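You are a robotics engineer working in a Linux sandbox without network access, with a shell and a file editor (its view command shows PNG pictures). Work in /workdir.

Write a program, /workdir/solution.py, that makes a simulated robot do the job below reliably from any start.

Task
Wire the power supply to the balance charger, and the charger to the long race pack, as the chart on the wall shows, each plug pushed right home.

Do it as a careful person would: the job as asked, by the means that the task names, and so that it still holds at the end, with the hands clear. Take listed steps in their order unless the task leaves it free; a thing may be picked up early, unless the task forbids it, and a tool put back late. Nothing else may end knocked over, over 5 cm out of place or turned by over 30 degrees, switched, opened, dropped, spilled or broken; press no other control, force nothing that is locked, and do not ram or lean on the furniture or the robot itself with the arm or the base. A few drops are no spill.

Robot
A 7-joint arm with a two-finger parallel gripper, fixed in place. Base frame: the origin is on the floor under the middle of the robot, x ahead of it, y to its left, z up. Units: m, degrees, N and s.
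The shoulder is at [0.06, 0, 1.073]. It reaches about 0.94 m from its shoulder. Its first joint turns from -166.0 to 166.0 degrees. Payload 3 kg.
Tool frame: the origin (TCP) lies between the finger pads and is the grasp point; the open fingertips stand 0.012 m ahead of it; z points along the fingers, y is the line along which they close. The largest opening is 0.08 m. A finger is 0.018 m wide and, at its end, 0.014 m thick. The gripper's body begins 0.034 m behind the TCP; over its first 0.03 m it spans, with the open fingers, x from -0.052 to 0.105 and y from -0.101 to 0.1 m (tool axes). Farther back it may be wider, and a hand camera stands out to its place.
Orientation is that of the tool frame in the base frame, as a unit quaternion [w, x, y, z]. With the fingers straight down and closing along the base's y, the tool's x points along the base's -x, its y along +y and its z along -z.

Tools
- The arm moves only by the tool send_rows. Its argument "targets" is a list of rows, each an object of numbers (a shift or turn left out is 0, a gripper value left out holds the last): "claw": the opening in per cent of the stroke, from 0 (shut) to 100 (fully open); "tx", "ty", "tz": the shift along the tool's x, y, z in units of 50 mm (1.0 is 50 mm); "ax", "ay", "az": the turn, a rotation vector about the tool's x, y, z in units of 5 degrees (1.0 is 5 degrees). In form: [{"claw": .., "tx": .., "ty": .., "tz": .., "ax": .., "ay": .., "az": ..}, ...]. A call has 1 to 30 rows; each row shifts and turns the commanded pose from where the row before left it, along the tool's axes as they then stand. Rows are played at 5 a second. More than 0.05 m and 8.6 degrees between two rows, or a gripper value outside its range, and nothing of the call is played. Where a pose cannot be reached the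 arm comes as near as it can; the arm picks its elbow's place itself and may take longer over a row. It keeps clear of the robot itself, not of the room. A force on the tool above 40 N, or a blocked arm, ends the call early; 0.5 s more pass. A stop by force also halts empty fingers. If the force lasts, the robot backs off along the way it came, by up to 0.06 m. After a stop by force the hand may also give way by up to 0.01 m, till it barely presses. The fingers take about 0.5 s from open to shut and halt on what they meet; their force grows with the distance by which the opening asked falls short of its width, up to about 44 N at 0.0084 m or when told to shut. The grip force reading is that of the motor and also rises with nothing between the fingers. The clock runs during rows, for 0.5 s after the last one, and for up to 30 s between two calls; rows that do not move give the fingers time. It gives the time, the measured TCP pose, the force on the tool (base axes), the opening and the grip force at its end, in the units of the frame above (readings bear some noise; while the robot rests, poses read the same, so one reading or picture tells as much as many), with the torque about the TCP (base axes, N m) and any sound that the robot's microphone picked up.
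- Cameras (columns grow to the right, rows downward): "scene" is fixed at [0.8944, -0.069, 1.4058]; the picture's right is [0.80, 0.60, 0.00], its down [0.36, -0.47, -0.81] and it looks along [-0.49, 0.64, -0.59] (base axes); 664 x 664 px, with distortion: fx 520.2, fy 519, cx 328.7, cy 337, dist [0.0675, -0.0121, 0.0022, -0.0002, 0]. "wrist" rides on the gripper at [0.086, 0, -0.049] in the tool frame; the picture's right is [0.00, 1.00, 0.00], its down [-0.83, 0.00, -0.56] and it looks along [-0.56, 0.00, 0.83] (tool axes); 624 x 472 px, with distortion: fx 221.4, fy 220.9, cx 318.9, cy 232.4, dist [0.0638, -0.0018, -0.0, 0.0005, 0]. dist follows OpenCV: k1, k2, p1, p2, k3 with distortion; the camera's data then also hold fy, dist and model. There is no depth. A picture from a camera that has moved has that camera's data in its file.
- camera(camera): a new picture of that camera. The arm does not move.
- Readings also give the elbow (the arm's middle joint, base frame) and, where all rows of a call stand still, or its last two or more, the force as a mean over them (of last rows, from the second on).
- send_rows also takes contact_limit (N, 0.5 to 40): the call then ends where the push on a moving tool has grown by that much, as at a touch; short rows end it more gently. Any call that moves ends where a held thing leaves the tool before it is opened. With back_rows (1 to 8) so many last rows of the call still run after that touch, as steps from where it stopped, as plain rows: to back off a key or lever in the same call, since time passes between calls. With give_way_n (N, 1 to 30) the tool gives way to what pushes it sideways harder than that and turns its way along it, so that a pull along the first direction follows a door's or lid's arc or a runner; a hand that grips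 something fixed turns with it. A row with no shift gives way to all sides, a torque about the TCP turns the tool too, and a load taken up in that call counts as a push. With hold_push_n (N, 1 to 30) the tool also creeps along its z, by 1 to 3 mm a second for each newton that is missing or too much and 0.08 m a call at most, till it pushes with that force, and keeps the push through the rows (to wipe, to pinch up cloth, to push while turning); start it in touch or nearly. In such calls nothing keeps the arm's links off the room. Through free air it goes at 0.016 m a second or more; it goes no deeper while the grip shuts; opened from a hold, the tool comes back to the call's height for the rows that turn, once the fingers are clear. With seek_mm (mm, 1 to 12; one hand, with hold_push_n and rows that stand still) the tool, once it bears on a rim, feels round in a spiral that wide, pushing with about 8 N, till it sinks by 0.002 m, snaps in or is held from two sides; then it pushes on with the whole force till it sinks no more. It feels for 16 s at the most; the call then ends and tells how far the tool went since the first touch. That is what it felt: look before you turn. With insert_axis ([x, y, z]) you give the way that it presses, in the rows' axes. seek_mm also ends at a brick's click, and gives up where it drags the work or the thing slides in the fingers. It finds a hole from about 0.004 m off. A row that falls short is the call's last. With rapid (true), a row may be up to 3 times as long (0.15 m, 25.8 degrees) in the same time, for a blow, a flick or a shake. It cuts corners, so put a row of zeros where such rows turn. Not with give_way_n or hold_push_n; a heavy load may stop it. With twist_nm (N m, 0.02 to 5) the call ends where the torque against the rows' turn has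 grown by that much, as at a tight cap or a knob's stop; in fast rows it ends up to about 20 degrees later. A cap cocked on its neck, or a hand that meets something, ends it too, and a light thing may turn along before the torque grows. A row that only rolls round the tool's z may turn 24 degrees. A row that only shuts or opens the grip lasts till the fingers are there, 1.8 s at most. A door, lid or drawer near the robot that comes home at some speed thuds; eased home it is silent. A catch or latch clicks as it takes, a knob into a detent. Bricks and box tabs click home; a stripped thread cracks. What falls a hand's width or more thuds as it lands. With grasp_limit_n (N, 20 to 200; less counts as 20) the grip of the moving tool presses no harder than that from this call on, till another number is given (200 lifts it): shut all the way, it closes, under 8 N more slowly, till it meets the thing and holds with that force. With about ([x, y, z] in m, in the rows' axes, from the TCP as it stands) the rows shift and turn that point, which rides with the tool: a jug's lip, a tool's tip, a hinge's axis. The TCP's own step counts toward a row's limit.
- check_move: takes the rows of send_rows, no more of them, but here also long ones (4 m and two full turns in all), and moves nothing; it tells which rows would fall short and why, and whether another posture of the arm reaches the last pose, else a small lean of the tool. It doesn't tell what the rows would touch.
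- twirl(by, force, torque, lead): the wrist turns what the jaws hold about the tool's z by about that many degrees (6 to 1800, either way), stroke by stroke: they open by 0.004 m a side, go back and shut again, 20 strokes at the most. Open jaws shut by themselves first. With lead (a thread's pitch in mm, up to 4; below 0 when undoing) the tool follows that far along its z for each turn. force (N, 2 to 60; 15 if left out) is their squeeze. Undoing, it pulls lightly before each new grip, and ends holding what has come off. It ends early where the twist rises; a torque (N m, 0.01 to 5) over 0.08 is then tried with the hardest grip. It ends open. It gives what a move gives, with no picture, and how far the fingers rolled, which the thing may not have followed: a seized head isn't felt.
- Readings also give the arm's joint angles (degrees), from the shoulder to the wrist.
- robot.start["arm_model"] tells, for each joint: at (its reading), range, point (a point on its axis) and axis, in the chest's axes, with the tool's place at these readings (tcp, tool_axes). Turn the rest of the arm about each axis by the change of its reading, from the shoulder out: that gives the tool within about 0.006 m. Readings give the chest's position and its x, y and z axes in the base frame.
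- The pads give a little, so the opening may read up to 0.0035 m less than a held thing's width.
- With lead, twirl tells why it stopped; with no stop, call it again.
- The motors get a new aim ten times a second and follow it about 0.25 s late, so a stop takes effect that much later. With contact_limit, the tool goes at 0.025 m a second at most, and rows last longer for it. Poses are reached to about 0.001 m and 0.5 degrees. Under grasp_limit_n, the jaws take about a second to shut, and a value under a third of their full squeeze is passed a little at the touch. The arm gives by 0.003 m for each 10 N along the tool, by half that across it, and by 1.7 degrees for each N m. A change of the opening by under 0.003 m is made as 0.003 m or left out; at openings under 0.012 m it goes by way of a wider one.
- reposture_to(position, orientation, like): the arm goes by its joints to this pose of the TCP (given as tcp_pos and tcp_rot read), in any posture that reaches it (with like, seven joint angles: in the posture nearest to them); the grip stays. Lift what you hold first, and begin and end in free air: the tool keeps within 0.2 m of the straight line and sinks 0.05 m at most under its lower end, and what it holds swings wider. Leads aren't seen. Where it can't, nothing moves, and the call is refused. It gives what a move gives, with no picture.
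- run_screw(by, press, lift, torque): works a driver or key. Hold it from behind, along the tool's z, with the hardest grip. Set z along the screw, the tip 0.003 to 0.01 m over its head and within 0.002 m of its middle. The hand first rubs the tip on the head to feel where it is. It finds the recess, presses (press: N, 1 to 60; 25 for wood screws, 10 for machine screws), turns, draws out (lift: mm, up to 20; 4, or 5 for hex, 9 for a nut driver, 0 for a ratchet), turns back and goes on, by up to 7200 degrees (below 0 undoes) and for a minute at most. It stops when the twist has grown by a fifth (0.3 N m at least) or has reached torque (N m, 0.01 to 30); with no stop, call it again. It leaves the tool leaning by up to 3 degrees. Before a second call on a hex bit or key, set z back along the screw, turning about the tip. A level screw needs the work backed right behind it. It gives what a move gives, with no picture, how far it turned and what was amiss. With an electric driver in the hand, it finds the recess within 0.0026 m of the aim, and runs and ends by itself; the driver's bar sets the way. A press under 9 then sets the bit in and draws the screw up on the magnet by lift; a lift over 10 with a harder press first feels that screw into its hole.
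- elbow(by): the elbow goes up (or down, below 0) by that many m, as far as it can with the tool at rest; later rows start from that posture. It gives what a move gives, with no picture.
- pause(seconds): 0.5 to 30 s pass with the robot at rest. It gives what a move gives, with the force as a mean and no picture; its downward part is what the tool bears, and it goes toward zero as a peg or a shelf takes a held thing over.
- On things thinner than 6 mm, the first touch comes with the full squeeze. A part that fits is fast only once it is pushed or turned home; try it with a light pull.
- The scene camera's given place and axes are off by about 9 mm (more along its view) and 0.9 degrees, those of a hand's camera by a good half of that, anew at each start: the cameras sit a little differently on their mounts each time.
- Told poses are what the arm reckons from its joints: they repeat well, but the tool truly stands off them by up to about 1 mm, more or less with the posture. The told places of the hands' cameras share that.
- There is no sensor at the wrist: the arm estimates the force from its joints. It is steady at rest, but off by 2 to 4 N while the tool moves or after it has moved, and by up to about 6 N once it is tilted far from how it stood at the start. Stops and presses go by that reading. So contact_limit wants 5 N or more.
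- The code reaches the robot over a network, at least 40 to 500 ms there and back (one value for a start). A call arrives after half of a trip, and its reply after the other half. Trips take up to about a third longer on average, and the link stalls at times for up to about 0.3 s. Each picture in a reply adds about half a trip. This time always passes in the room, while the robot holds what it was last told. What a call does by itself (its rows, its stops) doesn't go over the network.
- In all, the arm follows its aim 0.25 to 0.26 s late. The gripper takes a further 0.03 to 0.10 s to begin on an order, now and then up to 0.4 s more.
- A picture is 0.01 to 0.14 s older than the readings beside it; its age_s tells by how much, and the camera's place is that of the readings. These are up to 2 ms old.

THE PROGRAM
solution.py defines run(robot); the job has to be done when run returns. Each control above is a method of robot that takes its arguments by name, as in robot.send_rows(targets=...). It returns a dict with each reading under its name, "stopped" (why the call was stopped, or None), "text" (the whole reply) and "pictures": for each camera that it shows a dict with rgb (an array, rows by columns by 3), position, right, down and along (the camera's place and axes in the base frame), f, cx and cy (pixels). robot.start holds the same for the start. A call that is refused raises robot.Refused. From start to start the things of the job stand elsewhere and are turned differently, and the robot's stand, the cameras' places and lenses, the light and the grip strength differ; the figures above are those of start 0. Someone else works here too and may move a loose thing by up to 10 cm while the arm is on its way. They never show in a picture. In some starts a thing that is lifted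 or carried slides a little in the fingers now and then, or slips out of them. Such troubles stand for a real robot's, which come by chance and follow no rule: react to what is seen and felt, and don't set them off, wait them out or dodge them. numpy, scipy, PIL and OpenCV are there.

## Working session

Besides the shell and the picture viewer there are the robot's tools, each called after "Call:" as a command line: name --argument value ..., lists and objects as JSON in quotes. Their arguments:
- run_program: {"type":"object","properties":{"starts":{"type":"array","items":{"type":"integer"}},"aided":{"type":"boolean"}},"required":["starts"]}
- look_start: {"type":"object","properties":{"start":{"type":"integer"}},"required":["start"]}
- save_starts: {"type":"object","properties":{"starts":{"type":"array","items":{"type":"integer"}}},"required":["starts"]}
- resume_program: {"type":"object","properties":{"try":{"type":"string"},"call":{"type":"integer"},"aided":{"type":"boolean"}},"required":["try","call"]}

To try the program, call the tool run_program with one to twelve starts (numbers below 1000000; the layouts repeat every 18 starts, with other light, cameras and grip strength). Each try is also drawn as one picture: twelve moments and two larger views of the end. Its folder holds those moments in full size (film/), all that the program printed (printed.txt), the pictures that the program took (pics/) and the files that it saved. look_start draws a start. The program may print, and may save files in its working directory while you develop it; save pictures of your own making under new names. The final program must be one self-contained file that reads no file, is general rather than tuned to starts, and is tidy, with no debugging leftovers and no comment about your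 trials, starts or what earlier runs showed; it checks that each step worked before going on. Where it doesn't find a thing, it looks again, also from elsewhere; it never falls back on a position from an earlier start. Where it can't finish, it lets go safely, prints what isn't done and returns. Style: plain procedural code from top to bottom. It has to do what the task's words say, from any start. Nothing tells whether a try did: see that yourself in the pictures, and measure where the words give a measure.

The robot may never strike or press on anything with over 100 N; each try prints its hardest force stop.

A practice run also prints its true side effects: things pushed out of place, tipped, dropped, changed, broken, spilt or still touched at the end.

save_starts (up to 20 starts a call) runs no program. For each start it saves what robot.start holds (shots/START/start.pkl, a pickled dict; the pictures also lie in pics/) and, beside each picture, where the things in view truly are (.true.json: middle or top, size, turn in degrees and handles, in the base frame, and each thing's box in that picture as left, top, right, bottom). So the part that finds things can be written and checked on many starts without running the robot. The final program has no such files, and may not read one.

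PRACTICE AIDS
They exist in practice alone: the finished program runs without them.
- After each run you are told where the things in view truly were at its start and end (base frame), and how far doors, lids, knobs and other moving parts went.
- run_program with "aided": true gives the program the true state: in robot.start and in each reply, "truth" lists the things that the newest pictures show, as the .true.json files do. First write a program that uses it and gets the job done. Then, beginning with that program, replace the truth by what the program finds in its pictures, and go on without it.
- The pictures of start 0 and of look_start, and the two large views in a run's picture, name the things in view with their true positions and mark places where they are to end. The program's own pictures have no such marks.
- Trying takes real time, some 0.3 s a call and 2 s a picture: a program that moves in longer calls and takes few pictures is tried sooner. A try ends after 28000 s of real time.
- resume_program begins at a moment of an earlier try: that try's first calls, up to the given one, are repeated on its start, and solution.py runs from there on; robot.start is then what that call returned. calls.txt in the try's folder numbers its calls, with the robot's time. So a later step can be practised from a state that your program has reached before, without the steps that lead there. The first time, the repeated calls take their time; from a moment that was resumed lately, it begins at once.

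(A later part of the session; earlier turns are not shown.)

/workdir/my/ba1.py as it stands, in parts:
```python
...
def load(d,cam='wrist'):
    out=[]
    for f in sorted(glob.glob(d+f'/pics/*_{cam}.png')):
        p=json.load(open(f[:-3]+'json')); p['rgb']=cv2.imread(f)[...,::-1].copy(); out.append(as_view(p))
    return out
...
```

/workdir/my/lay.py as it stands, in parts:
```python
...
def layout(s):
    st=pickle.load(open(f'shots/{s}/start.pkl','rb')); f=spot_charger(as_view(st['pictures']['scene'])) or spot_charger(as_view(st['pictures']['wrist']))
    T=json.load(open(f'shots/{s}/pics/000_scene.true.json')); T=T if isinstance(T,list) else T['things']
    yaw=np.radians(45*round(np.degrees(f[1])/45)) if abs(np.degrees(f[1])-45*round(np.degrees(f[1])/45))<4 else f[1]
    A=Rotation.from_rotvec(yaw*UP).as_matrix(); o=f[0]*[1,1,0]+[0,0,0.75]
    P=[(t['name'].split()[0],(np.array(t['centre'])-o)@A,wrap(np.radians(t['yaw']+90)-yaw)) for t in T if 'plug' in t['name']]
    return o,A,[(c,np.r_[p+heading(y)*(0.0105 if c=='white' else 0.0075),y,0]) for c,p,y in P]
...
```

```bash
cd /workdir; cat src/c_map.py; cat src/b_survey.py
```

```text
# ---------------------------------------------------------------- mapping the leads

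def hand_mask(view, tool, opening):
    """1 where the hand hides the picture."""
    mask = np.zeros(view.rgb.shape[:2], np.uint8)
    half = opening / 2
    outlines = [[(x, y, z) for x in (-0.011, 0.011) for y, z in
                 ((half + 0.016, 0.014), (-half - 0.016, 0.014), (half + 0.034, -0.036), (-half - 0.034, -0.036))],
                [(x, y, -0.032) for x in (-0.036, 0.034) for y in np.linspace(-0.11, 0.11, 9)]]
    for outline in outlines:
        pixels = project(view, tool[0] + np.array(outline) @ tool[1].T)
        cv2.fillConvexPoly(mask, cv2.convexHull(np.vstack([pixels, pixels + (0, 400)]).astype(np.int32)), 1)
    return mask


def colour_scores(view, window):
    """Per pixel, how much it looks like red, black or white lead, or like a pin, against its surroundings."""
    rgb = cv2.GaussianBlur(view.rgb, (0, 0), 0.5)
    around = cv2.medianBlur(rgb, window) + np.float32(6)
    grey = np.median(around[::4, ::4][:len(around) // 8].reshape(-1, 3), axis=0)
    lift = np.log((rgb + np.float32(6)) / around)
    red, green, blue = np.moveaxis(np.log(rgb * (grey.mean() / grey) + 20), -1, 0)
    redness, yellowness = red - green, green - blue
    plain = ramp(np.maximum(redness, yellowness), 0.3, 0.18)
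    dark = ramp(-lift[..., 1], 0.25, 0.75)
    return np.dstack([ramp(redness - 1.2 * np.maximum(yellowness, 0), 0.2, 0.5),
                      np.minimum(ndimage.grey_closing(dark, 7), 3 * dark) * plain,
                      ramp(lift[..., 0] + 0.5 * (lift[..., 0] - lift[..., 2]), 0.06, 0.2) * plain,
                      ramp(yellowness, 0.1, 0.32) * ramp(redness - yellowness, 0.1, -0.1)]).astype(np.float32)


def build_map(job, views):
    """For every cell above the bench, how well all views agree on each colour of lead, and on a pin."""
    columns, rows, layers = MAP_SHAPE
    total = np.full((layers, rows, columns, 4), 0.3 * np.log(0.2), np.float32)
    weight = np.full_like(total, 0.3)
    x, y = (MAP_CORNER[i] + MAP_CELL[i] * np.arange(MAP_SHAPE[i], dtype=np.float32) for i in (0, 1))
    for view in views:
        scores = colour_scores(view, 2 * int(4.5 / view.position[2]) + 1)
        hidden = np.dstack([np.delete(scores[..., :3], i, -1).max(-1) for i in range(3)] + [0 * view.hidden])
        trust = ((1 - 0.8 * hidden) * (1 - view.hidden[..., None])).astype(np.float32)
        matrix = np.array([[view.focal[0], 0, view.centre[0]], [0, view.focal[1], view.centre[1]], [0, 0, 1]])
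        images = [cv2.undistort(image, matrix, view.dist) for image in (trust * np.log(0.06 + scores), trust)]
        near = np.minimum(1, 0.07 / ((x - view.position[0]) ** 2 + (y[:, None] - view.position[1]) ** 2
                                     + view.position[2] ** 2))[..., None].astype(np.float32) ** 2
        for k in range(layers):
            corner = MAP_CORNER + k * MAP_CELL[2] * UP - view.position
            warp = matrix @ view.axes.T @ np.column_stack([np.diag(MAP_CELL)[:, :2], corner])
            for target, image in zip((total, weight), images):
                target[k] += near * cv2.warpPerspective(image, warp, (columns, rows),
                                                        flags=cv2.INTER_LINEAR | cv2.WARP_INVERSE_MAP)
    volume = np.exp(total / weight)
    for front, right, left, _ in device_boxes(job):
        volume[:, np.searchsorted(y, right):np.searchsorted(y, left), np.searchsorted(x, front):] = 0
    return dict(zip(COLOURS + ("pin",), np.ascontiguousarray(volume.transpose(3, 2, 1, 0))))


def device_boxes(job):
    """Each housing as (x of its front, y of its right end, y of its left end, height)."""
    return [(job.faces[name][0] - device["proud"], job.faces[name][1] - device["ends"][1],
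             job.faces[name][1] - device["ends"][0], device["height"]) for name, device in DEVICES.items()]


def map_values(volume, points):
    cells = np.moveaxis((points - MAP_CORNER) / MAP_CELL, -1, 0)
    return ndimage.map_coordinates(volume, cells, order=1, cval=0.15)


def pointing(yaw, pitch):
    return np.stack([np.cos(yaw) * np.cos(pitch), np.sin(yaw) * np.cos(pitch), np.sin(pitch)], -1)


def plug_points(poses, along, across):
    """Points of a lattice, given in mm, on each of the plug poses."""
    along, across = (0.001 * grid.reshape(-1, 1) for grid in np.meshgrid(along, across))
    yaw, pitch = poses[..., 3, None], poses[..., 4, None]
    return poses[..., None, :3] + along * pointing(yaw, pitch) + across * pointing(yaw + np.pi / 2, 0 * yaw)


def plug_score(volumes, colour, poses):
    """About 1 where a pose fits the body, the pin and the first bit of cable of a loose plug."""
    def mean(name, along, across):
        return map_values(volumes[name], plug_points(poses, along, across)).mean(-1)

    pin = np.linspace(2, 1000 * PIN_LENGTH[colour] - 2, 5)
    body = np.linspace(-25, -1.5, 7)
    return (0.5 * (mean(colour, body, [-4, 0, 4]) - 0.7 * mean(colour, body[1:], [-9, 9]))
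            + 0.15 * (mean(colour, [-1.5], [-3, 0, 3]) - mean(colour, [2.5, 5], [-3, 0, 3]))
            + 0.15 * (mean(colour, [-32, -36, -40], [0]) - mean(colour, [-36, -40], [-7, 7]))
            + 0.3 * (mean("pin", pin, [0]) - mean("pin", pin, [-5, 5]))
            - 2.0 * abs(poses[..., 2] - PLUG_AXIS) - 0.15 * abs(poses[..., 4]))


def fit_plug(volumes, colour, pose):
    steps = np.stack(np.meshgrid(*[[0, -1, 1]] * 5), -1).reshape(-1, 5) * (0.002, 0.002, 0.002, 0.08, 0.08)
    for scale in (1, 1, 0.7, 0.5, 0.35, 0.25, 0.15):
        poses = pose + scale * steps
        scores = plug_score(volumes, colour, poses)
        pose = poses[scores.argmax()]
    return pose, scores.max()


def find_plugs(volumes, colour):
    """Poses and scores of what may be loose plugs, the best first."""
    yaw, ahead = (grid.ravel() for grid in np.meshgrid(np.radians(np.arange(0, 360, 10)), np.arange(3, 28, 4) / 1000))
    guesses = []
    for layer, count in ((3, 40), (5, 16), (7, 12), (9, 12), (11, 12)):
        thick = ndimage.uniform_filter(volumes[colour][..., layer], 7)
        thick[ndimage.maximum_filter(volumes["pin"][..., layer], 41) < 0.25] *= 0.7
        cells = np.argwhere((thick > 0.35) & (thick == ndimage.maximum_filter(thick, 9)))
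        for i, j in cells[np.argsort(-thick[tuple(cells.T)])[:count]]:
            noses = MAP_CORNER + MAP_CELL * (i, j, layer) + ahead[:, None] * pointing(yaw, 0 * yaw)
            poses = np.column_stack([noses, yaw, 0 * yaw])
            scores = plug_score(volumes, colour, poses)
            guesses.append((poses[scores.argmax()], scores.max()))
    fits = [fit_plug(volumes, colour, pose) for pose, _ in sorted(guesses, key=lambda guess: -guess[1])[:24]]
    plugs = []
    for pose, score in sorted(fits, key=lambda fit: -fit[1]):
        middles = [plug_points(other, [-15], [0])[0] for other in [pose] + [plug[0] for plug in plugs]]
        if all(np.linalg.norm(middles[0] - other) > 0.011 for other in middles[1:]):
            plugs.append((pose, score))
    return plugs


def trace_cable(volume, pose, others):
    """Follow the cable out of a plug by beam search. Gives (cost, points) of the best way to each other plug."""
    bend, dip = (grid.ravel() for grid in np.meshgrid(np.radians([0, -7, 7, -15, 15, -28, 28]),
                                                      np.radians([0, -10, 10])))
    rears = np.array([plug_points(other, [-1000 * PLUG_LENGTH], [0])[0] for other in others])
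    points = plug_points(pose, [-1000 * PLUG_LENGTH], [0])
    yaw, pitch, cost = np.array([pose[3] + np.pi]), np.array([-pose[4]]), np.zeros(1)
    history = [(points, None)]
    ways = [(np.inf, None)] * len(others)
    shortest, longest = CABLE_LENGTHS
    for step in range(1, round(longest / CABLE_STEP) + 1):
        parent = np.repeat(np.arange(len(cost)), len(bend))
        yaw, pitch = (yaw[:, None] + bend).ravel(), np.clip(0.9 * pitch[:, None] + dip, -1.1, 1.1).ravel()
        points = points[parent] + CABLE_STEP * pointing(yaw, pitch)
        points[:, 2] = np.maximum(points[:, 2], np.where(points[:, 0] > -BENCH_DEPTH, 0.002, -0.005))
        side = 0.006 * pointing(yaw + np.pi / 2, 0 * yaw)
        ridge = map_values(volume, points) - 0.25 * sum(map_values(volume, points + n * side) for n in (-1, 1))
        cost = (cost[:, None] + 1.5 * bend ** 2 + 2.0 * dip ** 2).ravel() + 1 - np.sqrt(np.clip(ridge, 0, 1)) \
            + 2.0 * abs(points[:, 2])
        gaps = np.linalg.norm(points[:, None] - rears, axis=2)
        length = step * CABLE_STEP
        order = np.argsort(cost + 100 * np.maximum(gaps.min(1) + length - longest, 0))[:4000]
        cells = np.round(np.column_stack([points[order] / (0.002, 0.002, 0.003), yaw[order] / 0.2]))
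        keep = order[np.sort(np.unique(cells @ (1e9, 1e6, 1e3, 1), return_index=True)[1])[:500]]
        points, yaw, pitch, cost, gaps = points[keep], yaw[keep], pitch[keep], cost[keep], gaps[keep]
        history.append((points, parent[keep]))
        if length < shortest:
            continue
        if cost.min() > min(way[0] for way in ways) + 6:
            break
        for n, other in enumerate(others):
            totals = cost + (gaps[:, n] / 0.005) ** 2 + 2 * wrap(yaw - other[3]) ** 2
            index, way = totals.argmin(), []
            if totals[index] < ways[n][0]:
                for layer, parents in history[::-1]:
                    way.append(layer[index])
                    index = 0 if parents is None else parents[index]
                ways[n] = totals.min(), np.array(way[::-1])
    return ways


def socket_colour(socket):
    return DEVICES[socket[0]]["sockets"][socket[1]][1]


def seated_pose(job, socket):
    """The pose of a plug that is home in this socket."""
    return np.append(socket_place(job.faces[socket[0]], DEVICES[socket[0]]["sockets"][socket[1]][0]), (0, 0))


def join_ends(volume, ends, count):
    """The likeliest count leads between these plugs that leave no seated plug out; or none."""
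    lost = [(np.inf, None)] * len(ends)
    ways = [trace_cable(volume, end.pose, [other.pose for other in ends if other is not end])
            if n < 2 * count or end.score > 0.4 else lost for n, end in enumerate(ends)]
    leads = []
    for i, j in combinations(range(len(ends)), 2):
        (there, forth), (back, reverse) = ways[i][j - 1], ways[j][i]
        cost = min(there, back) + 25 * (max(0.55 - ends[i].score, 0) + max(0.55 - ends[j].score, 0))
        sockets = ends[i].socket, ends[j].socket
        if sockets in LINKS or cost < 40 and None in sockets:
            leads.append(SimpleNamespace(ends=[ends[i], ends[j]], cost=cost,
                                         cable=forth if there < back else reverse[::-1]))
    seated = {id(end) for end in ends if end.socket}
    sets = [(chosen, {id(end) for lead in chosen for end in lead.ends}) for chosen in combinations(leads, count)]
    return list(min((chosen for chosen, used in sets if len(used) == 2 * count and used >= seated),
                    key=lambda chosen: sum(lead.cost for lead in chosen), default=[]))


def find_leads(job, volumes, colour):
    """The leads of one colour, each with the link that it serves; free ones take the links from left to right."""
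    leads, ends, links, taken = [], [], [], []
    for link in (link for link in LINKS if socket_colour(link[0]) == colour):
        seated = [SimpleNamespace(pose=seated_pose(job, socket), socket=socket, score=0.6)
                  for socket in link if socket in job.seated]
        taken += [plug_points(end.pose, [-15], [0]) for end in seated]
        if len(seated) == 2:
            leads += join_ends(volumes[colour], seated, 1)
        else:
            ends += seated
            links.append(link)
    if links:
        loose = [SimpleNamespace(pose=pose, socket=None, score=score) for pose, score in find_plugs(volumes, colour)
                 if score > 0.25 and all(np.linalg.norm(plug_points(pose, [-15], [0]) - at) > 0.018 for at in taken)]
        ends = (ends + loose)[:2 * len(links) + 2]
        leads += join_ends(volumes[colour], ends, len(links)) if len(ends) >= 2 * len(links) else []
    unbegun = [link for link in links if job.seated.isdisjoint(link)]
    for lead in sorted(leads, key=lambda lead: -lead.cable[:, 1].mean()):
        lead.colour, socket = colour, lead.ends[0].socket
        lead.link = next(link for link in LINKS if socket in link) if socket else unbegun.pop(0)
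    return leads


def lead_line(lead, index=0):
    """The lead as points from the nose of this plug to the nose of the other."""
    first, last = (plug_points(end.pose, -np.arange(0, 35, 7), [0]) for end in lead.ends)
    line = np.vstack([first, lead.cable, last[::-1]])
    return line[::-1] if index else line


def lies_under(volumes, lead, other):
    """Whether the other lead passes over this one: at some crossing it is the higher and the better seen."""
    own, theirs = respaced(lead_line(lead), 400), respaced(lead_line(other), 400)
    gaps, nearest = cKDTree(theirs[:, :2]).query(own[:, :2])
    crossings, count = ndimage.label(gaps < 0.002)
    seen, better = (values / np.median(values) for values in
                    (map_values(volumes[lead.colour], own), map_values(volumes[other.colour], theirs)))
    excess = (theirs[nearest, 2] - own[:, 2]) / 0.012 + better[nearest] - seen
    return any(excess[crossings == n + 1].mean() > 0 for n in range(count))


def hand_view(job):
    view = remounted(take_picture(job), job.mount)
    view.hidden = hand_mask(view, tool_pose(job), job.reading["grip_width"])
    return view


def look_over_bench(job, shift):
    places = [np.append(place, 0) + shift for place in MAP_VIEWS]
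    views = []
    for place in places if job.aim[0][1] > -0.1 else places[::-1]:
        for _ in range(2):
            untwist(job)
            if move(job, *camera_pose(place, 0, np.radians(-15)), opening=0.012):
                break
        views.append(hand_view(job))
    return build_map(job, views)


def map_leads(job):
    """Find all five leads, looking again from other places if one is missing.

    A seated plug that the map shows only faintly is felt for, the more readily after a pop.
    """
    for shift in ((0, 0, 0.22), (-0.02, -0.05, 0.20), (0.03, 0.04, 0.25), (0, 0, 0.18), (-0.04, 0.02, 0.23)):
        volumes = look_over_bench(job, shift)
        bodies = {socket: plug_points(seated_pose(job, socket), range(-34, -13, 4), [0]) for socket in job.seated}
        faint = [socket for socket in sorted(job.seated - job.felt)
                 if map_values(volumes[socket_colour(socket)], bodies[socket]).mean() < (0.5 if job.popped else 0.2)]
        job.popped = False
        for socket in faint:
            feel_for_plug(job, socket)
        leads = [] if faint else [lead for colour in COLOURS for lead in find_leads(job, volumes, colour)]
        if len(leads) == len(LINKS):
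            for lead in leads:
                lead.under = {other.link for other in leads if other is not lead and lies_under(volumes, lead, other)}
            return leads
    raise GiveUp("not all leads were found")
# ---------------------------------------------------------------- finding the sockets

def spot_charger(view):
    """The charger's first socket and its facing, from the olive display in its teal top; or None."""
    cell = 0.002
    grid = plane_grid(np.array([-1.1, -1.1, BENCH_GUESS + DEVICES["charger"]["height"]]),
                      np.array([cell, 0, 0]), np.array([0, cell, 0]), 1100, 1100)
    red, green, blue = np.moveaxis(sample(view.rgb, project(view, grid)).astype(np.float32), -1, 0)
    teal = (np.minimum(green, blue) - red > 0.22 * (green + red) + 4).astype(np.uint8)
    contours, family = cv2.findContours(teal, cv2.RETR_CCOMP, cv2.CHAIN_APPROX_NONE)
    best, least = None, 0.6
    for contour, (_, _, _, parent) in zip(contours, family[0] if contours else []):
        if parent < 0 or len(contour) < 40 or cv2.contourArea(contours[parent]) * cell ** 2 < 0.015:
            continue
        inside = cv2.drawContours(np.zeros_like(teal), [contour], 0, 1, -1) > 0
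        points = grid[inside][:, :2]
        spread, axes = np.linalg.eigh(np.cov(points.T))
        short, long = np.sqrt(12 * spread)
        misfit = abs(np.log(long / 0.083)) + abs(np.log(short / 0.030)) \
            + abs(np.log(len(points) * cell ** 2 / (long * short)))
        if misfit < least and np.median(green[inside]) > 1.03 * np.median(blue[inside]):
            middle = np.append(points.mean(0), BENCH_GUESS + SOCKET_HEIGHT)
            inward = axes[:, 0] * np.sign(axes[:, 0] @ middle[:2])
            yaw = np.arctan2(inward[1], inward[0])
            best, least = (middle - 0.057 * heading(yaw) + 0.056 * heading(yaw + np.pi / 2), yaw), misfit
    return best


def locate_charger(job):
    """Try the first pictures, then look round with the hand camera from where the hand stands."""
    for camera in ("scene", "wrist"):
        found = spot_charger(as_view(job.robot.start["pictures"][camera]))
        if found:
            return found
    position = job.aim[0]
    first = np.arctan2(position[1], position[0])
    for swing in np.radians([0, -35, -70, -35, 0, 35]):
        move(job, 0.47 * heading(first + swing) + (BENCH_GUESS + 0.35) * UP, hand_axes(first + swing, 0), opening=0.08)
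        for camera in ("scene", "wrist"):
            found = spot_charger(take_picture(job, camera))
            if found:
                return found
    raise GiveUp("the charger was not found")


def socket_place(face, offset):
    """face is (x, y, z of the first socket, yaw of the way in)."""
    return face[:3] + offset * heading(face[3] - np.pi / 2)


def socket_match(view, middle, yaw, colour, half_width, half_height, cell):
    """How well each point of a patch of the face round middle looks like a socket, and the points."""
    margin = round((0.0065 if colour == "white" else SOCKET_RADIUS + 0.002) / cell)
    radius = np.hypot(*np.mgrid[-margin:margin + 1, -margin:margin + 1]) * cell
    hole, collar, rim = (np.clip((radius - r) / max(0.0008, 2 * cell) + 0.5, 0, 1)
                         for r in (0.002, 0.0029, SOCKET_RADIUS))
    pattern = {"red": collar - rim, "black": rim + 0.3 * (hole - collar), "white": hole}[colour]
    columns, rows = round(half_width / cell) + margin, round(half_height / cell) + margin
    right, down = cell * heading(yaw - np.pi / 2), -cell * UP
    grid = plane_grid(middle - columns * right - rows * down, right, down, 2 * columns + 1, 2 * rows + 1)
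    patch = sample(view.rgb.astype(np.float32), project(view, grid))
    channel = patch[..., 0] - patch[..., 1] if colour == "red" else patch[..., 1]
    score = cv2.matchTemplate(np.ascontiguousarray(channel), pattern.astype(np.float32), cv2.TM_CCOEFF_NORMED)
    redness = cv2.blur((patch[..., 0] - patch[..., 1]) / (patch[..., 0] + patch[..., 1] + 1), (margin, margin))
    inner = (slice(margin, -margin),) * 2
    return np.where((redness[inner] > 0.2) == (colour == "red"), score, 0), grid[inner]


def spot_face(view, name, guess):
    """The face whose red and black sockets are spaced as this device's, near guess; or None."""
    sockets = [s for s in DEVICES[name]["sockets"].values() if s[1] != "white"]
    span = sockets[-1][0]
    found = {}
    for colour in ("red", "black"):
        score, grid = socket_match(view, socket_place(guess, span / 2), guess[3], colour,
                                   span / 2 + 0.06, 0.035, 0.0007)
        peaks = (score > 0.55) & (score == ndimage.maximum_filter(score, 13))
        rays = grid[peaks] - view.position
        found[colour] = view.position + rays * (guess[2] - view.position[2]) / rays[:, 2:], score[peaks]
    best, most = None, 0.0
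    for first in found["red"][0]:
        for last in found["black"][0]:
            yaw = np.arctan2(*(last - first)[1::-1]) + np.pi / 2
            scale = np.linalg.norm(last - first) / span
            if abs(scale - 1) > 0.2 or abs(wrap(yaw - guess[3])) > np.radians(25):
                continue
            face = np.append(first, guess[3] + wrap(yaw - guess[3]))
            scores = [found[colour][1][np.linalg.norm(found[colour][0] - socket_place(face, offset * scale), axis=1)
                                       < 0.005].max(initial=0) for offset, colour in sockets]
            if min(scores) > 0 and sum(scores) > most:
                best, most = face, sum(scores)
    return best


def socket_pixel(view, place, yaw, colour, reach):
    """The pixel of the socket's middle, sought within reach of place; None if it is not clearly seen."""
    score, grid = socket_match(view, place, yaw, colour, reach, reach, 0.00025)
    j, i = np.unravel_index(score.argmax(), score.shape)
    if score[j, i] < 0.8 or not (0 < j < len(score) - 1 and 0 < i < len(score) - 1):
        return None
    middle = grid[j, i].copy()
    for before, after, stride in ((score[j, i - 1], score[j, i + 1], grid[j, i + 1] - grid[j, i]),
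                                  (score[j - 1, i], score[j + 1, i], grid[j + 1, i] - grid[j, i])):
        middle += stride * 0.5 * (before - after) / (before - 2 * score[j, i] + after - 1e-9)
    return project(view, middle)


def adjust(job, views, reach):
    """Fit the faces and the camera's mounting to the sockets seen. Gives the good sightings per device."""
    names = list(job.faces)
    sightings = []
    for view in views:
        seen = remounted(view, job.mount)
        for name, face in job.faces.items():
            for offset, colour in DEVICES[name]["sockets"].values():
                place = socket_place(face, offset)
                distance = np.linalg.norm(place - seen.position)
                if distance < 0.28 and (place - seen.position) @ heading(face[3]) > 0.4 * distance:
                    pixel = socket_pixel(seen, place, face[3], colour, reach)
                    if pixel is not None:
                        sightings.append((name, view, offset, pixel))
    start = np.concatenate([job.mount] + [job.faces[name] for name in names])

    def misfit(values):
        faces = dict(zip(names, values[6:].reshape(-1, 4)))
        pixels = [project(remounted(view, values[:6]), socket_place(faces[name], offset)) - pixel
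                  for name, view, offset, pixel in sightings]
        return np.concatenate(pixels + [values[:3] * 40, values[3:6] * 20, values[6:] - start[6:],
                                        np.diff(values[8::4]) * 1000, np.diff(values[9::4]) * 100])

    fit = least_squares(misfit, start, loss="soft_l1", f_scale=0.6, x_scale=0.002)
    job.mount = fit.x[:6]
    job.faces = dict(zip(names, fit.x[6:].reshape(-1, 4)))
    errors = np.linalg.norm(fit.fun[:2 * len(sightings)].reshape(-1, 2), axis=1)
    return {name: sum(s[0] == name and error < 1.5 for s, error in zip(sightings, errors)) for name in names}


def view_face(job, face, along, before, height, swing, tilt):
    """A picture from a place given relative to a face's first socket; swing and tilt in degrees."""
    place = socket_place(face, along) - before * heading(face[3]) + (height - SOCKET_HEIGHT) * UP
    position, axes = camera_pose(place, face[3] + np.radians(swing), np.radians(tilt))
    above = np.append(position[:2], max(position[2], job.aim[0][2]))
    travel(job, [(above, axes), (position, axes)], opening=0.012)
    return take_picture(job)


def survey(job):
    """Measure the faces and how the hand camera sits, and change to the bench's frame.

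    That frame lies on the bench under the charger's first socket, with x into the sockets.
    """
    guess = np.append(*locate_charger(job))
    views = []
    for name, device in DEVICES.items():
        if name != "charger":
            guess = np.append(socket_place(job.faces["charger"], device["beside"]), job.faces["charger"][3])
        middle = max(offset for offset, _ in device["sockets"].values()) / 2
        for shift, before, height in ((0, 0.13, 0.15), (0, 0.16, 0.18), (-0.04, 0.15, 0.16), (0.04, 0.15, 0.16)):
            near = np.append(socket_place(guess, shift), guess[3])
            view = view_face(job, near, middle, before, height, 0, 15)
            face = spot_face(remounted(view, job.mount), name, near)
            if face is not None:
                break
        else:
            raise GiveUp(f"the sockets of the {name} were not found")
        job.faces[name] = face
        views.append(view)
        adjust(job, views, 0.006)
    for rise in (0.0, 0.02):
        for along, before, height, swing, tilt in SURVEY_VIEWS:
            views.append(view_face(job, job.faces["charger"], along, before, height + rise, swing, tilt))
            adjust(job, views, 0.01)
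        counts = adjust(job, views, 0.003)
        if all(counts[name] >= 2.5 * len(device["sockets"]) for name, device in DEVICES.items()):
            break
    else:
        raise GiveUp("the sockets could not be measured")
    first = job.faces["charger"]
    origin, axes = first[:3] - SOCKET_HEIGHT * UP, Rotation.from_rotvec(first[3] * UP).as_matrix()
    job.frame = origin, axes
    job.aim = (job.aim[0] - origin) @ axes, axes.T @ job.aim[1]
    job.faces = {name: np.append((face[:3] - origin) @ axes, face[3] - first[3]) for name, face in job.faces.items()}
```

```bash
cd /workdir; ls runs; for d in runs/018_*; do echo $d; tail -1 $d/dev.txt; done; cat my/seq.py; cat my/t_sim.py
```

```text
002_start1
003_start4
004_start4
006_start0
006_start11
006_start13
006_start15
006_start5
006_start7
007_start0
007_start11
007_start13
007_start15
007_start4
007_start7
008_start4
009_start4
010_start4
011_start4
012_start15
013_start0
014_start0
014_start11
014_start15
014_start7
015_start0
016_start4
017_start0
017_start13
017_start15
017_start4
017_start7
018_start11
018_start13
018_start4
018_start7
019_start4
020_start4
021_start4
022_start4
runs/018_start11
END 10 real1863 B1 B1 R0 R0 dw3 dr2 dw3 dw3 R2 dr2 dr2 dr2 dr2 R2 dw3 dw3 W3 W3 db4 B4 B4
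runs/018_start13
END 4 real1485 dr2 dr2 B1 B1 LAY R0x R0 dr2 R0 dw3 LAY B4x MISSINGr MOVED NOTAKE db4 B4x MISSINGr B4x MISSINGr MOVED NOTAKE dr2 db4 LAY B4x LAY B4x
runs/018_start4
END 4 real733 B1 B1 R0 R0 dw3 dr2 -
runs/018_start7
END 10 real1062 B1 B1 R0 R0 dw3 R2 R2 B4 B4 W3 W3
exec(open('my/lg.py').read()+open('src/c_map.py').read()+open('src/d_plan.py').read())
C=dict(red=(255,60,60),black=(60,140,255),white=(255,255,255))
def pic(leads,d=None,S=520,y0=0.36,y1=-0.56):
    px=lambda p:(int((y0-p[1])*S),int((0.015-p[0])*S)); im=np.zeros((int(.39*S),int((y0-y1)*S),3),np.uint8)+25
    cv2.line(im,px((0,1)),px((0,-1)),(90,90,90)); cv2.line(im,px((-.29,1)),px((-.29,-1)),(90,90,90)); im[:,0]=90
    segs=[]
    for l in leads:
        N=lead_line(l); segs+=[((N[i,2]+N[i+1,2])/2,N[i],N[i+1],l.colour,5 if i<5 or i>len(N)-7 else 1+(N[i,2]>0.012)) for i in range(len(N)-1)]
    for z,a,b,c,w in sorted(segs,key=lambda s:s[0]): cv2.line(im,px(a),px(b),C[c],int(w))
    if d is not None:
        cv2.arrowedLine(im,px(d.pinch.place),px(d.goal),(0,255,0),1); cv2.polylines(im,[np.array([px(p) for p in d.after])],False,(200,200,0))
    return im
if __name__=='__main__':
    ims=[];labs=[]; kw=eval('dict(%s)'%sys.argv[2]) if len(sys.argv)>2 else {}
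    for a in sys.argv[1].split():
        d,r=a.split(':'); L=pickle.load(open(f'runs/{d}/log.pkl','rb'))[3]; lo,hi=map(int,r.split('-'))
        for e in L:
            if 'leads' in e and lo<=int(e['tag'][:-3])<=hi: ims.append(pic(e['leads'],e.get('drag'),**kw)); labs.append(d[9:]+' '+e['tag'][:-3]+' '+' '.join('%d<%d'%(LINKS.index(l.link),LINKS.index(k)) for l in e['leads'] for k in l.under))
    sheet(ims,'my/z.png',max(1,1500//ims[0].shape[1]),1,labs)
exec(open('my/lay.py').read().split("if __name__")[0]+open('src/d_plan.py').read())
FACES=pickle.load(open('runs/007_start0/log.pkl','rb'))[0]
C=dict(red=(255,60,60),black=(60,140,255),white=(255,255,255))
def pic(leads,extra=None,S=430):
    px=lambda p:(int((0.36-p[1])*S),int((0.02-p[0])*S)); im=np.zeros((int(.4*S),int(.93*S),3),np.uint8)+25
    cv2.line(im,px((0,1)),px((0,-1)),(90,90,90)); cv2.line(im,px((-.29,1)),px((-.29,-1)),(90,90,90))
    for l in leads:
        N=lead_nodes(l); cv2.polylines(im,[np.array([px(p) for p in N])],False,C[l.colour])
        for a,b in ((0,2),(-1,-3)): cv2.line(im,px(N[a]),px(N[b]),C[l.colour],4)
    if extra is not None:
        cv2.arrowedLine(im,px(extra.pinch.place),px(extra.goal),(0,255,0),1); cv2.polylines(im,[np.array([px(p) for p in extra.after])],False,(255,255,0))
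    return im
def setn(job,lead,N):
    for e,n in zip(lead.ends,(N,N[::-1])):
        e.pose=seated_pose(job,e.socket) if e.socket else np.r_[n[0],PLUG_AXIS,np.arctan2(*(n[0]-n[2])[::-1]),0]
    lead.cable=np.column_stack([respaced(N[2:-2],47),np.full(47,0.002)])
    for e,c in zip(lead.ends,(lead.cable,lead.cable[::-1])):
        if e.socket: c[:12,2]=np.linspace(0.042,0.002,12)
    if lead.ends[1].socket and not lead.ends[0].socket: lead.ends=lead.ends[::-1]; lead.cable=lead.cable[::-1]
def sim(s):
    o,A,P=layout(s); job=SimpleNamespace(faces=FACES,frame=(o,A),seated=set(),visited=[]); leads=[]
    if len(P)<10: return 'incomplete',[]
    for i in range(0,10,2):
        a,b=P[i][1],P[i+1][1]
        leads.append(SimpleNamespace(colour=P[i][0],ends=[SimpleNamespace(pose=p,socket=None) for p in (a,b)],cable=ushape(a,b),under=set()))
    for c in COLOURS:
        for l,k in zip(sorted([l for l in leads if l.colour==c],key=lambda l:-l.cable[:,1].mean()),[k for k in LINKS if socket_colour(k[0])==c]): l.link=k
    cross=lambda l,m:gap_to(m,respaced(lead_nodes(l),200)).min()<0.003
    for l in leads: l.under={m.link for m in leads if m is not l and cross(l,m) and LINKS.index(m.link)>LINKS.index(l.link)}
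    def update(l):
        for m in leads:
            if m is l: continue
            if not cross(l,m): l.under.discard(m.link); m.under.discard(l.link)
            elif m.link not in l.under: m.under.add(l.link)
    out=[]; ims=[]; drags=0
    for it in range(30):
        order=work_order(job,leads)
        if not order: break
        l=order[0]; d=None; nm=lambda l:l.colour[0]+str(LINKS.index(l.link))
        if not is_ready(job,leads,l) and (drags<4 or not l.moves): d=plan_drag(job,leads,order)
        if d and (d.gain>0.2 or not l.moves):
            ims.append(pic(leads,d)); setn(job,d.lead,d.after); update(d.lead); drags+=1; job.visited.append(d.pinch.place); out.append('D%s(%.1f)'%(nm(d.lead),d.gain))
        elif l.moves:
            m=l.moves[0]; out.append(nm(l).upper()+('' if is_ready(job,leads,l) else '!')); l.ends[m.index].socket=m.socket; job.seated.add(m.socket); setn(job,l,m.after); update(l); drags=0; job.visited=[]
        else: out.append('STUCK'); break
    return ' '.join(out),ims+[pic(leads)]
if __name__=='__main__':
    I=[];lab=[]
    for s in eval(sys.argv[1]):
        t0=time.time(); o,ims=sim(s); print(s,o,'%.0fs'%(time.time()-t0),flush=True); I+=ims; lab+=[s]*len(ims)
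    sheet(I,sys.argv[2],4,1,lab)
```

```bash
cd /workdir; cat my/lay.py; cat my/lg.py; cat runs/018_start11/dev.txt | head -120
```

```text
exec(open('my/lg.py').read()+open('src/c_map.py').read())
def layout(s):
    st=pickle.load(open(f'shots/{s}/start.pkl','rb')); f=spot_charger(as_view(st['pictures']['scene'])) or spot_charger(as_view(st['pictures']['wrist']))
    T=json.load(open(f'shots/{s}/pics/000_scene.true.json')); T=T if isinstance(T,list) else T['things']
    yaw=np.radians(45*round(np.degrees(f[1])/45)) if abs(np.degrees(f[1])-45*round(np.degrees(f[1])/45))<4 else f[1]
    A=Rotation.from_rotvec(yaw*UP).as_matrix(); o=f[0]*[1,1,0]+[0,0,0.75]
    P=[(t['name'].split()[0],(np.array(t['centre'])-o)@A,wrap(np.radians(t['yaw']+90)-yaw)) for t in T if 'plug' in t['name']]
    return o,A,[(c,np.r_[p+heading(y)*(0.0105 if c=='white' else 0.0075),y,0]) for c,p,y in P]
def ushape(a,b):
    d=heading((a[3]+b[3])/2); ra,rb=a[:3]-0.036*d,b[:3]-0.036*d; r=np.linalg.norm(ra-rb)/2; leg=(0.325-np.pi*r)/2; c=(ra+rb)/2-leg*d; u=(ra-rb)/2/r; pts=[]
    for s in np.linspace(0,0.325,47):
        pts.append(ra-s*d if s<leg else rb-(0.325-s)*d if s>0.325-leg else c+r*(u*np.cos((s-leg)/r)-d*np.sin((s-leg)/r)))
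    pts=np.array(pts); pts[:,2]=0.002; pts[[0,-1],2]=0.005; return pts
if __name__=='__main__':
  ims=[]
  px=lambda p:(int((0.36-p[1])*560),int((0.02-p[0])*560))
  C=dict(red=(255,60,60),black=(60,140,255),white=(255,255,255))
  for s in range(18):
    o,A,P=layout(s); im=np.zeros((225,530,3),np.uint8)+25
    cv2.line(im,px((0,1)),px((0,-1)),(90,90,90)); cv2.line(im,px((-.29,1)),px((-.29,-1)),(90,90,90))
    for l,r,dp in ((.153,0,.155),(.113,-.038,.155),(-.106,-.297,.12),(-.144,-.387,.105),(-.182,-.342,.13)):
        a=np.linspace(0,np.pi,30); cv2.polylines(im,[np.array([px(p) for p in [(0,l)]+list(zip(-0.04-(dp-.04)*np.sin(a)**.8,r+(l-r)*(1+np.cos(a))/2))+[(0,r)] if np.isfinite(p[0])])],False,(0,110,0))
    for i in range(0,len(P)-1,2):
        c,a=P[i]; b=P[i+1][1]
        if np.linalg.norm(a[:2]-b[:2])<0.12: cv2.polylines(im,[np.array([px(p) for p in ushape(a,b)])],False,C[c])
    for c,a in P: cv2.line(im,px(a),px(a[:3]-0.03*heading(a[3])),C[c],5)
    ims.append(im)
  sheet(ims,'my/z.png',3,1,list(range(18)))
import pickle,time,glob,json,sys
sys.path.insert(0,'my')
from sheet import sheet
exec(open('src/a_base.py').read()+open('src/b_survey.py').read())
def getlog(d):
    faces,mount,frame,L=pickle.load(open(f'runs/{d}/log.pkl','rb'))
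    for e in L: e['view'].rgb=cv2.imdecode(e['view'].rgb,1)
    return faces,mount,frame,L
survey [0.3442 0.6314 0.7494] 44.95 -2,-4,-3 ['0,0,42,0', '-0,153,42,0', '0,-297,42,-0']
MAP 1 t91 real61 r2:6<3 r0:5 b1:5 b4:7 w3:10<2 min0.67 
  order b1 r0 w3 r2 b4 ready True ['-32,9,6,7,0 room7 leaves8 skew-10', '-41,92,6,5,0 room11 leaves-1 skew0']
  take True dz-0.3 t127 p-56,6,14 tilt8.1 w10.8 F-1,2,1 
  inhand 1.5 8.0 w10.8 true pitch0 d16,0,-8
    press True t146 p-23,-39,51 tilt6.4 w10.8 F-4,1,0 row 3: it sank and bears again, or is held from t
  B1 ('charger', 'IN -')
MAP 2 t177 real60 r2:6<3 r0:5 b1:8 b4:6 w3:10<2 min0.60 
  order b1 r0 w3 r2 b4 ready True ['-41,94,6,15,0 room10 leaves50 skew-5']
  take True dz0.0 t215 p-58,90,15 tilt7.8 w10.9 F-0,1,1 
  inhand -3.0 6.5 w10.9 true pitch-1 d10,1,-7
    press True t233 p-16,112,49 tilt8.1 w9.9 F-3,2,-1 row 3: it sank and bears again, or is held from t
  B1 ('supply', '-')
MAP 3 t263 real40 r2:6<3 r0:5 b1:11 b4:7 w3:10<2 min0.60 
  order r0 w3 r2 b4 ready True ['-36,146,6,15,0 room1 leaves3 skew0', '-57,227,6,15,0 room11 leaves-6 skew-15']
  take True dz0.0 t298 p-54,142,15 tilt7.9 w10.8 F-0,3,5 
  inhand 1.5 9.0 w10.8 true pitch1 d10,0,-8
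    press True t321 p-16,-1,51 tilt6.2 w10.8 F-4,0,-1 row 3: it sank and bears again, or is held from t
  R0 ('charger', 'IN +')
MAP 4 t351 real39 r0:7 r2:6<3 b1:12<0 b4:7 w3:11<2 min0.60 
  order r0 w3 r2 b4 ready True ['-61,232,6,49,0 room1 leaves50 skew-25']
  take True dz0.2 t385 p-74,216,15 tilt7.3 w10.8 F-0,1,0 
  inhand -1.5 7.5 w10.8 true pitch-1 d14,0,-8
    press True t405 p-20,152,51 tilt6.6 w10.8 F-4,2,1 row 3: it sank and bears again, or is held from t
  R0 ('supply', '+')
MAP 5 t435 real38 r0:8 r2:6<3 b1:12<0 b4:7 w3:10<2 min0.60 
  order w3 r2 b4 ready False ['-122,-202,6,327,0 room17 leaves36 skew0', '-155,-274,6,330,0 room33 leaves16 skew0']
  take True dz0.5 t473 p-275,-202,14 tilt5.6 w2.3 F-1,2,0 
  dw3 at -275,-203,14,-46 to -317,-245,14 room14.2 gain1.1
MAP 6 t510 real37 r0:8 r2:5<3 b1:12<0 b4:6 w3:10<2 min0.60 
  order r2 w3 b4 ready False ['-71,-68,6,10,0 room11 leaves12 skew0', '-100,-161,6,13,0 room9 leaves8 skew30']
  take True dz0.4 t544 p-117,-164,15 tilt5.7 w10.7 F0,1,2 
  dr2 at -117,-165,14,43 to -132,-139,14 room9.0 gain2.1
MAP 7 t581 real41 r0:8 r2:5<3 b1:12<0 b4:7 w3:10<2 min0.60 
  order w3 r2 b4 ready False ['-184,-287,6,343,0 room34 leaves37 skew-0', '-131,-223,6,334,0 room27 leaves36 skew0']
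  take True dz0.4 t613 p-183,-198,14 tilt4.3 w2.0 F-1,1,0 
  dw3 at -183,-198,14,-57 to -212,-226,14 room4.3 gain1.1
MAP 8 t648 real35 r0:8 r2:6<3 b1:11<0 b4:7 w3:10<2 min0.60 
  order r2 w3 b4 ready False ['-104,-125,6,35,0 room26 leaves8 skew0', '-72,-68,6,12,0 room12 leaves-4 skew0']
  take True dz0.3 t681 p-232,-258,14 tilt5.9 w2.0 F-1,1,1 
  dw3 at -232,-258,14,-40 to -257,-301,14 room9.4 gain1.3
MAP 9 t718 real33 r0:8 r2:6<3 b1:12<0 b4:7 w3:9<2 min0.60 
  order r2 b4 w3 ready False ['-103,-125,6,35,0 room27 leaves9 skew0', '-73,-68,6,13,0 room12 leaves-6 skew0']
  take True dz0.5 t746 p-118,-135,15 tilt6.5 w10.8 F-1,2,0 
  inhand 0.0 8.0 w10.8 true pitch1 d11,-0,-9
    press True t769 p-17,-298,52 tilt6.5 w10.8 F-4,-0,1 row 3: it sank and bears again, or is held from t
  R2 ('pack', '+')
MAP 10 t800 real42 r0:8 r2:7<3 b1:12<0 b4:7 w3:9<2 min0.60 
  order r2 w3 b4 ready False ['-79,-69,6,51,0 room9 leaves50 skew-20']
  take True dz0.2 t837 p-137,-140,14 tilt5.3 w2.1 F-2,1,5 
  dr2 at -136,-140,14,47 to -171,-105,14 room13.2 gain2.4
MAP 11 t874 real41 r0:8 r2:7<3 b1:12<0 b4:7 w3:7<2 min0.59 
  order r2 w3 b4 ready False ['-125,-48,6,74,0 room10 leaves50 skew-0']
  take True dz0.2 t903 p-119,-279,25 tilt8.0 w1.3 F-2,2,1 
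  dr2 at -120,-279,25,3 to -60,-279,25 room5.6 gain1.7
MAP 12 t940 real38 r0:8 r2:15<3 b1:12<0 b4:7 w3:9<2 min0.60 
  order r2 w3 b4 ready False ['-125,-64,6,82,0 room17 leaves50 skew0']
  take True dz-0.3 t972 p-127,-82,14 tilt1.2 w10.9 F-1,1,-0 
  dr2 at -127,-82,14,82 to -170,-57,14 room17.2 gain1.9
MAP 13 t1009 real35 r0:8 r2:21<3 b1:11<0 b4:7 w3:10<2 min0.60 
  order r2 w3 b4 ready False ['-170,-42,6,98,0 room29 leaves50 skew0']
  take True dz0.2 t1042 p-159,-111,14 tilt0.5 w2.3 F-1,1,2 
  dr2 at -160,-111,14,-86 to -186,-96,14 room13.0 gain1.3
MAP 14 t1078 real40 r0:8 r2:17<3 b1:12<0 b4:7 w3:10<2 min0.60 
  order r2 w3 b4 ready False ['-188,-41,6,108,0 room32 leaves50 skew0']
  take True dz-0.1 t1110 p-182,-58,14 tilt-2.4 w10.8 F-2,2,1 
  inhand 1.5 7.5 w10.8 true pitch1 d11,0,-8
    press True t1133 p-17,-107,51 tilt6.0 w10.8 F-5,-0,-0 row 3: it sank and bears again, or is held from t
  R2 ('charger', 'OUT +')
MAP 15 t1164 real42 r0:8 r2:20<3 b1:11<0 b4:7 w3:9<2 min0.60 
  order w3 b4 ready False ['-125,-318,9,263,-0 room6 leaves37 skew30', '-223,-333,6,264,0 room33 leaves-30 skew0']
  take True dz0.4 t1203 p-184,-170,14 tilt6.9 w1.6 F-2,1,-1 
  dw3 at -184,-169,14,28 to -290,-275,14 room14.2 gain2.6
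MAP 16 t1243 real38 r0:8 r2:23 b1:12<0 b4:7 w3:8 min0.58 
  order w3 b4 ready False ['-226,-401,6,284,0 room21 leaves-13 skew0']
  take True dz0.6 t1280 p-154,-235,14 tilt7.0 w1.3 F-2,1,-0 
  dw3 at -154,-235,14,-29 to -222,-254,14 room10.5 gain1.5
MAP 17 t1317 real37 r0:8 r2:24 b1:12<0 b4:7 w3:8 min0.60 
  order w3 b4 ready True ['-220,-395,6,308,0 room19 leaves26 skew0', '-172,-279,6,331,0 room36 leaves16 skew0']
  take True dz-0.3 t1351 p-231,-380,14 tilt4.9 w11.1 F-1,1,0 
  inhand 0.0 6.0 w11.1 true pitch0 d10,1,-7
    press True t1377 p-18,-343,50 tilt6.1 w10.8 F-6,-0,-0 row 3: it sank and bears again, or is held from t
  W3 ('pack', 'BAL')
MAP 18 t1407 real38 r0:8 r2:24 b1:12<0 b4:8 w3:9 min0.60 
  order w3 b4 ready True ['-143,-232,6,52,0 room18 leaves50 skew0']
  take True dz0.6 t1441 p-153,-246,15 tilt4.8 w10.8 F-2,1,2 
  inhand 0.0 8.0 w10.8 true pitch0 d8,0,-8
    press True t1462 p-17,-183,52 tilt6.5 w10.8 F-5,1,-1 row 3: it sank and bears again, or is held from t
  W3 ('charger', 'BAL')
MAP 19 t1494 real35 r0:8 r2:24<3 b1:12<0 b4:7 w3:11 min0.60 
  order b4 ready False []
  take True dz0.4 t1527 p-196,-453,14 tilt2.5 w2.3 F-3,-1,2 
  db4 at -197,-453,14,-72 to -257,-453,14 room12.4 gain2.2
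MAP 20 t1565 real38 r0:8 r2:24<3 b1:12<0 b4:7 w3:10 min0.60 
  order b4 ready True ['-84,-411,6,-5,0 room30 leaves24 skew0']
  take True dz0.3 t1597 p-102,-409,15 tilt8.0 w10.8 F-2,0,-1 
  inhand 1.5 7.5 w10.8 true pitch2 d11,0,-8
    press True t1625 p-16,-145,51 tilt5.9 w10.8 F-4,0,1 row 3: it sank and bears again, or is held from t
  B4 ('charger', 'OUT -')
MAP 21 t1656 real40 r0:8 r2:23<4<3 b1:11<0 b4:8 w3:10 min0.60 
  order b4 ready True ['-115,-394,6,286,0 room6 leaves50 skew30']
  take True dz-0.5 t1688 p-121,-374,14 tilt5.8 w10.7 F-1,1,-0 
  inhand 1.5 4.5 w10.5 true pitch4 d20,-0,-6
    press True t1712 p-24,-388,49 tilt2.3 w9.7 F-11,1,1 row 3: it sank and bears again, or is held from t
  B4 ('pack', '-')
MAP 22 t1743 real35 r0:8 r2:25<4<3 b1:12<0 b4:12 w3:12<4 min0.60 
END 10 real1863 B1 B1 R0 R0 dw3 dr2 dw3 dw3 R2 dr2 dr2 dr2 dr2 R2 dw3 dw3 W3 W3 db4 B4 B4
```

```bash
cd /workdir; cat > my/t_sh.py <<'E'
exec(open('my/lay.py').read().split("if __name__")[0])
for s in range(18):
    o,A,P=layout(s); st=pickle.load(open(f'shots/{s}/start.pkl','rb'))
    if s==0: print([k for k in st]); print(st['arm_model'])
    am=st['arm_model']
    ch=np.array(st['chest position']); 
    j=am['joints'] if isinstance(am,dict) and 'joints' in am else am
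    print(s,'origin',o.round(3),'yaw',round(np.degrees(np.arctan2(A[1,0],A[0,0]))),'chest',ch.round(3),'base in bench',((-o)@A).round(3)[:2],'shoulder',((np.array([0.06,0,0])-o)@A).round(3)[:2])
E
python3 my/t_sh.py
```

```text
['stopped', 'text', 'time_s', 'tcp_pos', 'tcp_rot', 'force', 'moment', 'grip_width', 'grip_force', 'joint angles', 'elbow', 'chest position', 'chest axes', 'pictures', 'arm_model']
{'at': [59.48, -22.1, 32.62, 141.67, 13.86, 57.98, 82.84], 'range': [[-164.0, 164.0], [-99.0, 99.0], [-164.0, 164.0], [6.0, 174.0], [-164.0, 164.0], [-33.0, 179.0], [-209.0, 119.0]], 'point': [[0.06, 0.0, 0.0], [0.06, 0.0, 0.0], [-0.0004, -0.1024, 0.2928], [-0.006, -0.0244, 0.3189], [0.0212, 0.3432, 0.1832], [0.0212, 0.3432, 0.1832], [0.0323, 0.4305, 0.0762]], 'axis': [[0.0, 0.0, 1.0], [-0.8614, 0.5079, 0.0], [-0.1911, -0.3241, 0.9265], [-0.9792, -0.0025, -0.2028], [0.1077, 0.8409, -0.5303], [-0.9919, 0.1272, 0.0003], [-0.0003, 0.0, -1.0]], 'slides': [False, False, False, False, False, False, False], 'tcp': [0.0323, 0.4305, -0.0238], 'tool_axes': [[-1.0, 0.0025, 0.0003], [0.0025, 1.0, 0.0], [-0.0003, 0.0, -1.0]]}
0 origin [0.381 0.66  0.75 ] yaw 45 chest [-0.    -0.     1.073] base in bench [-0.736 -0.197] shoulder [-0.694 -0.24 ]
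1 origin [0.264 0.624 0.75 ] yaw 45 chest [-0.     0.     1.073] base in bench [-0.628 -0.255] shoulder [-0.586 -0.297]
2 origin [0.373 0.616 0.75 ] yaw 45 chest [-0.     0.     1.073] base in bench [-0.699 -0.172] shoulder [-0.657 -0.215]
3 origin [0.387 0.643 0.75 ] yaw 45 chest [0.    0.    1.073] base in bench [-0.728 -0.181] shoulder [-0.686 -0.224]
4 origin [0.579 0.286 0.75 ] yaw 0 chest [ 0.    -0.     1.073] base in bench [-0.579 -0.286] shoulder [-0.519 -0.286]
5 origin [0.371 0.621 0.75 ] yaw 45 chest [-0.     0.     1.073] base in bench [-0.701 -0.177] shoulder [-0.659 -0.219]
6 origin [0.267 0.693 0.75 ] yaw 45 chest [-0.    -0.     1.073] base in bench [-0.679 -0.302] shoulder [-0.637 -0.344]
7 origin [0.404 0.602 0.75 ] yaw 45 chest [-0.    -0.     1.073] base in bench [-0.711 -0.14 ] shoulder [-0.668 -0.182]
8 origin [0.336 0.713 0.75 ] yaw 45 chest [ 0.    -0.     1.073] base in bench [-0.741 -0.266] shoulder [-0.699 -0.309]
9 origin [0.417 0.568 0.75 ] yaw 45 chest [0.    0.    1.073] base in bench [-0.696 -0.106] shoulder [-0.654 -0.149]
10 origin [0.33  0.657 0.75 ] yaw 45 chest [ 0.    -0.     1.073] base in bench [-0.698 -0.231] shoulder [-0.656 -0.274]
11 origin [0.344 0.617 0.75 ] yaw 45 chest [-0.    -0.     1.073] base in bench [-0.68  -0.193] shoulder [-0.637 -0.236]
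12 origin [0.355 0.635 0.75 ] yaw 45 chest [-0.     0.     1.073] base in bench [-0.7   -0.198] shoulder [-0.658 -0.24 ]
13 origin [0.3   0.594 0.75 ] yaw 45 chest [0.    0.    1.073] base in bench [-0.632 -0.208] shoulder [-0.59 -0.25]
14 origin [0.301 0.67  0.75 ] yaw 45 chest [-0.    -0.     1.073] base in bench [-0.687 -0.261] shoulder [-0.644 -0.303]
15 origin [0.289 0.647 0.75 ] yaw 45 chest [0.    0.    1.073] base in bench [-0.662 -0.253] shoulder [-0.62  -0.296]
16 origin [0.405 0.622 0.75 ] yaw 45 chest [-0.     0.     1.073] base in bench [-0.727 -0.154] shoulder [-0.684 -0.196]
17 origin [0.313 0.645 0.75 ] yaw 45 chest [0.    0.    1.073] base in bench [-0.678 -0.235] shoulder [-0.635 -0.277]
```

```bash
cd /workdir; cat my/e4.py; cat runs/022_start4/printed.txt | cut -c1-200 | head -90
```

```text
def run(robot):
    job=mkjob(robot); job.snaps=0; rg=np.random.default_rng(1); J=lambda:'%4.0f,%3.0f'%tuple(job.reading['joint angles'][4:6])+(' '.join(l[50:] for l in job.reading['text'].split('\n') if 'out of reach' in l)+' z%.0f'%(job.aim[0][2]*1000) if 'out of reach' in job.reading['text'] else ' ')
    f=robot.reposture_to
    def g(**k):
        try: return f(**k)
        except robot.Refused: P('refused'); raise
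    job.robot=SimpleNamespace(reposture_to=g,send_rows=robot.send_rows,Refused=robot.Refused)
    move(job,(-0.2,0,0.2),hand_axes(0)); n=0
    while n<28:
        p=np.array([rg.uniform(-.28,-.14),rg.uniform(-.42,-.05),0.035]); yaw=rg.uniform(-2.4,2.4); g=p+rg.uniform(.05,.13)*heading(np.pi+rg.uniform(-1,1))
        if g[0]<-.34 or not arm_reaches(job,np.array([p,g]),np.array([yaw,yaw])).all(): continue
        rr=[np.hypot(*(job.frame[0]+job.frame[1]@q-[.06,0,0])[:2]) for q in (p,g)]
        if rr[1]>0.33: continue
        n+=1; o=[]; R=hand_axes(yaw)
        for q in (np.append(p[:2],.115),p,g+.005*UP,np.append(g[:2],.115)):
            move(job,q,R,step=0.01,opening=0.012); o.append(J())
        t=job.reading['time_s']; untwist(job); o.append('U'+J() if job.reading['time_s']>t else '')
        for q in ((-.25,-.43,.22),(-.13,0,.22)):
            ok=move(job,*camera_pose(np.array(q),0,np.radians(-15))); o.append(J())
            t=job.reading['time_s']; untwist(job); o.append('U'+J() if job.reading['time_s']>t else '')
        P('r%.2f>%.2f yaw%4.0f'%(*rr,np.degrees(yaw)),' '.join(o))
```

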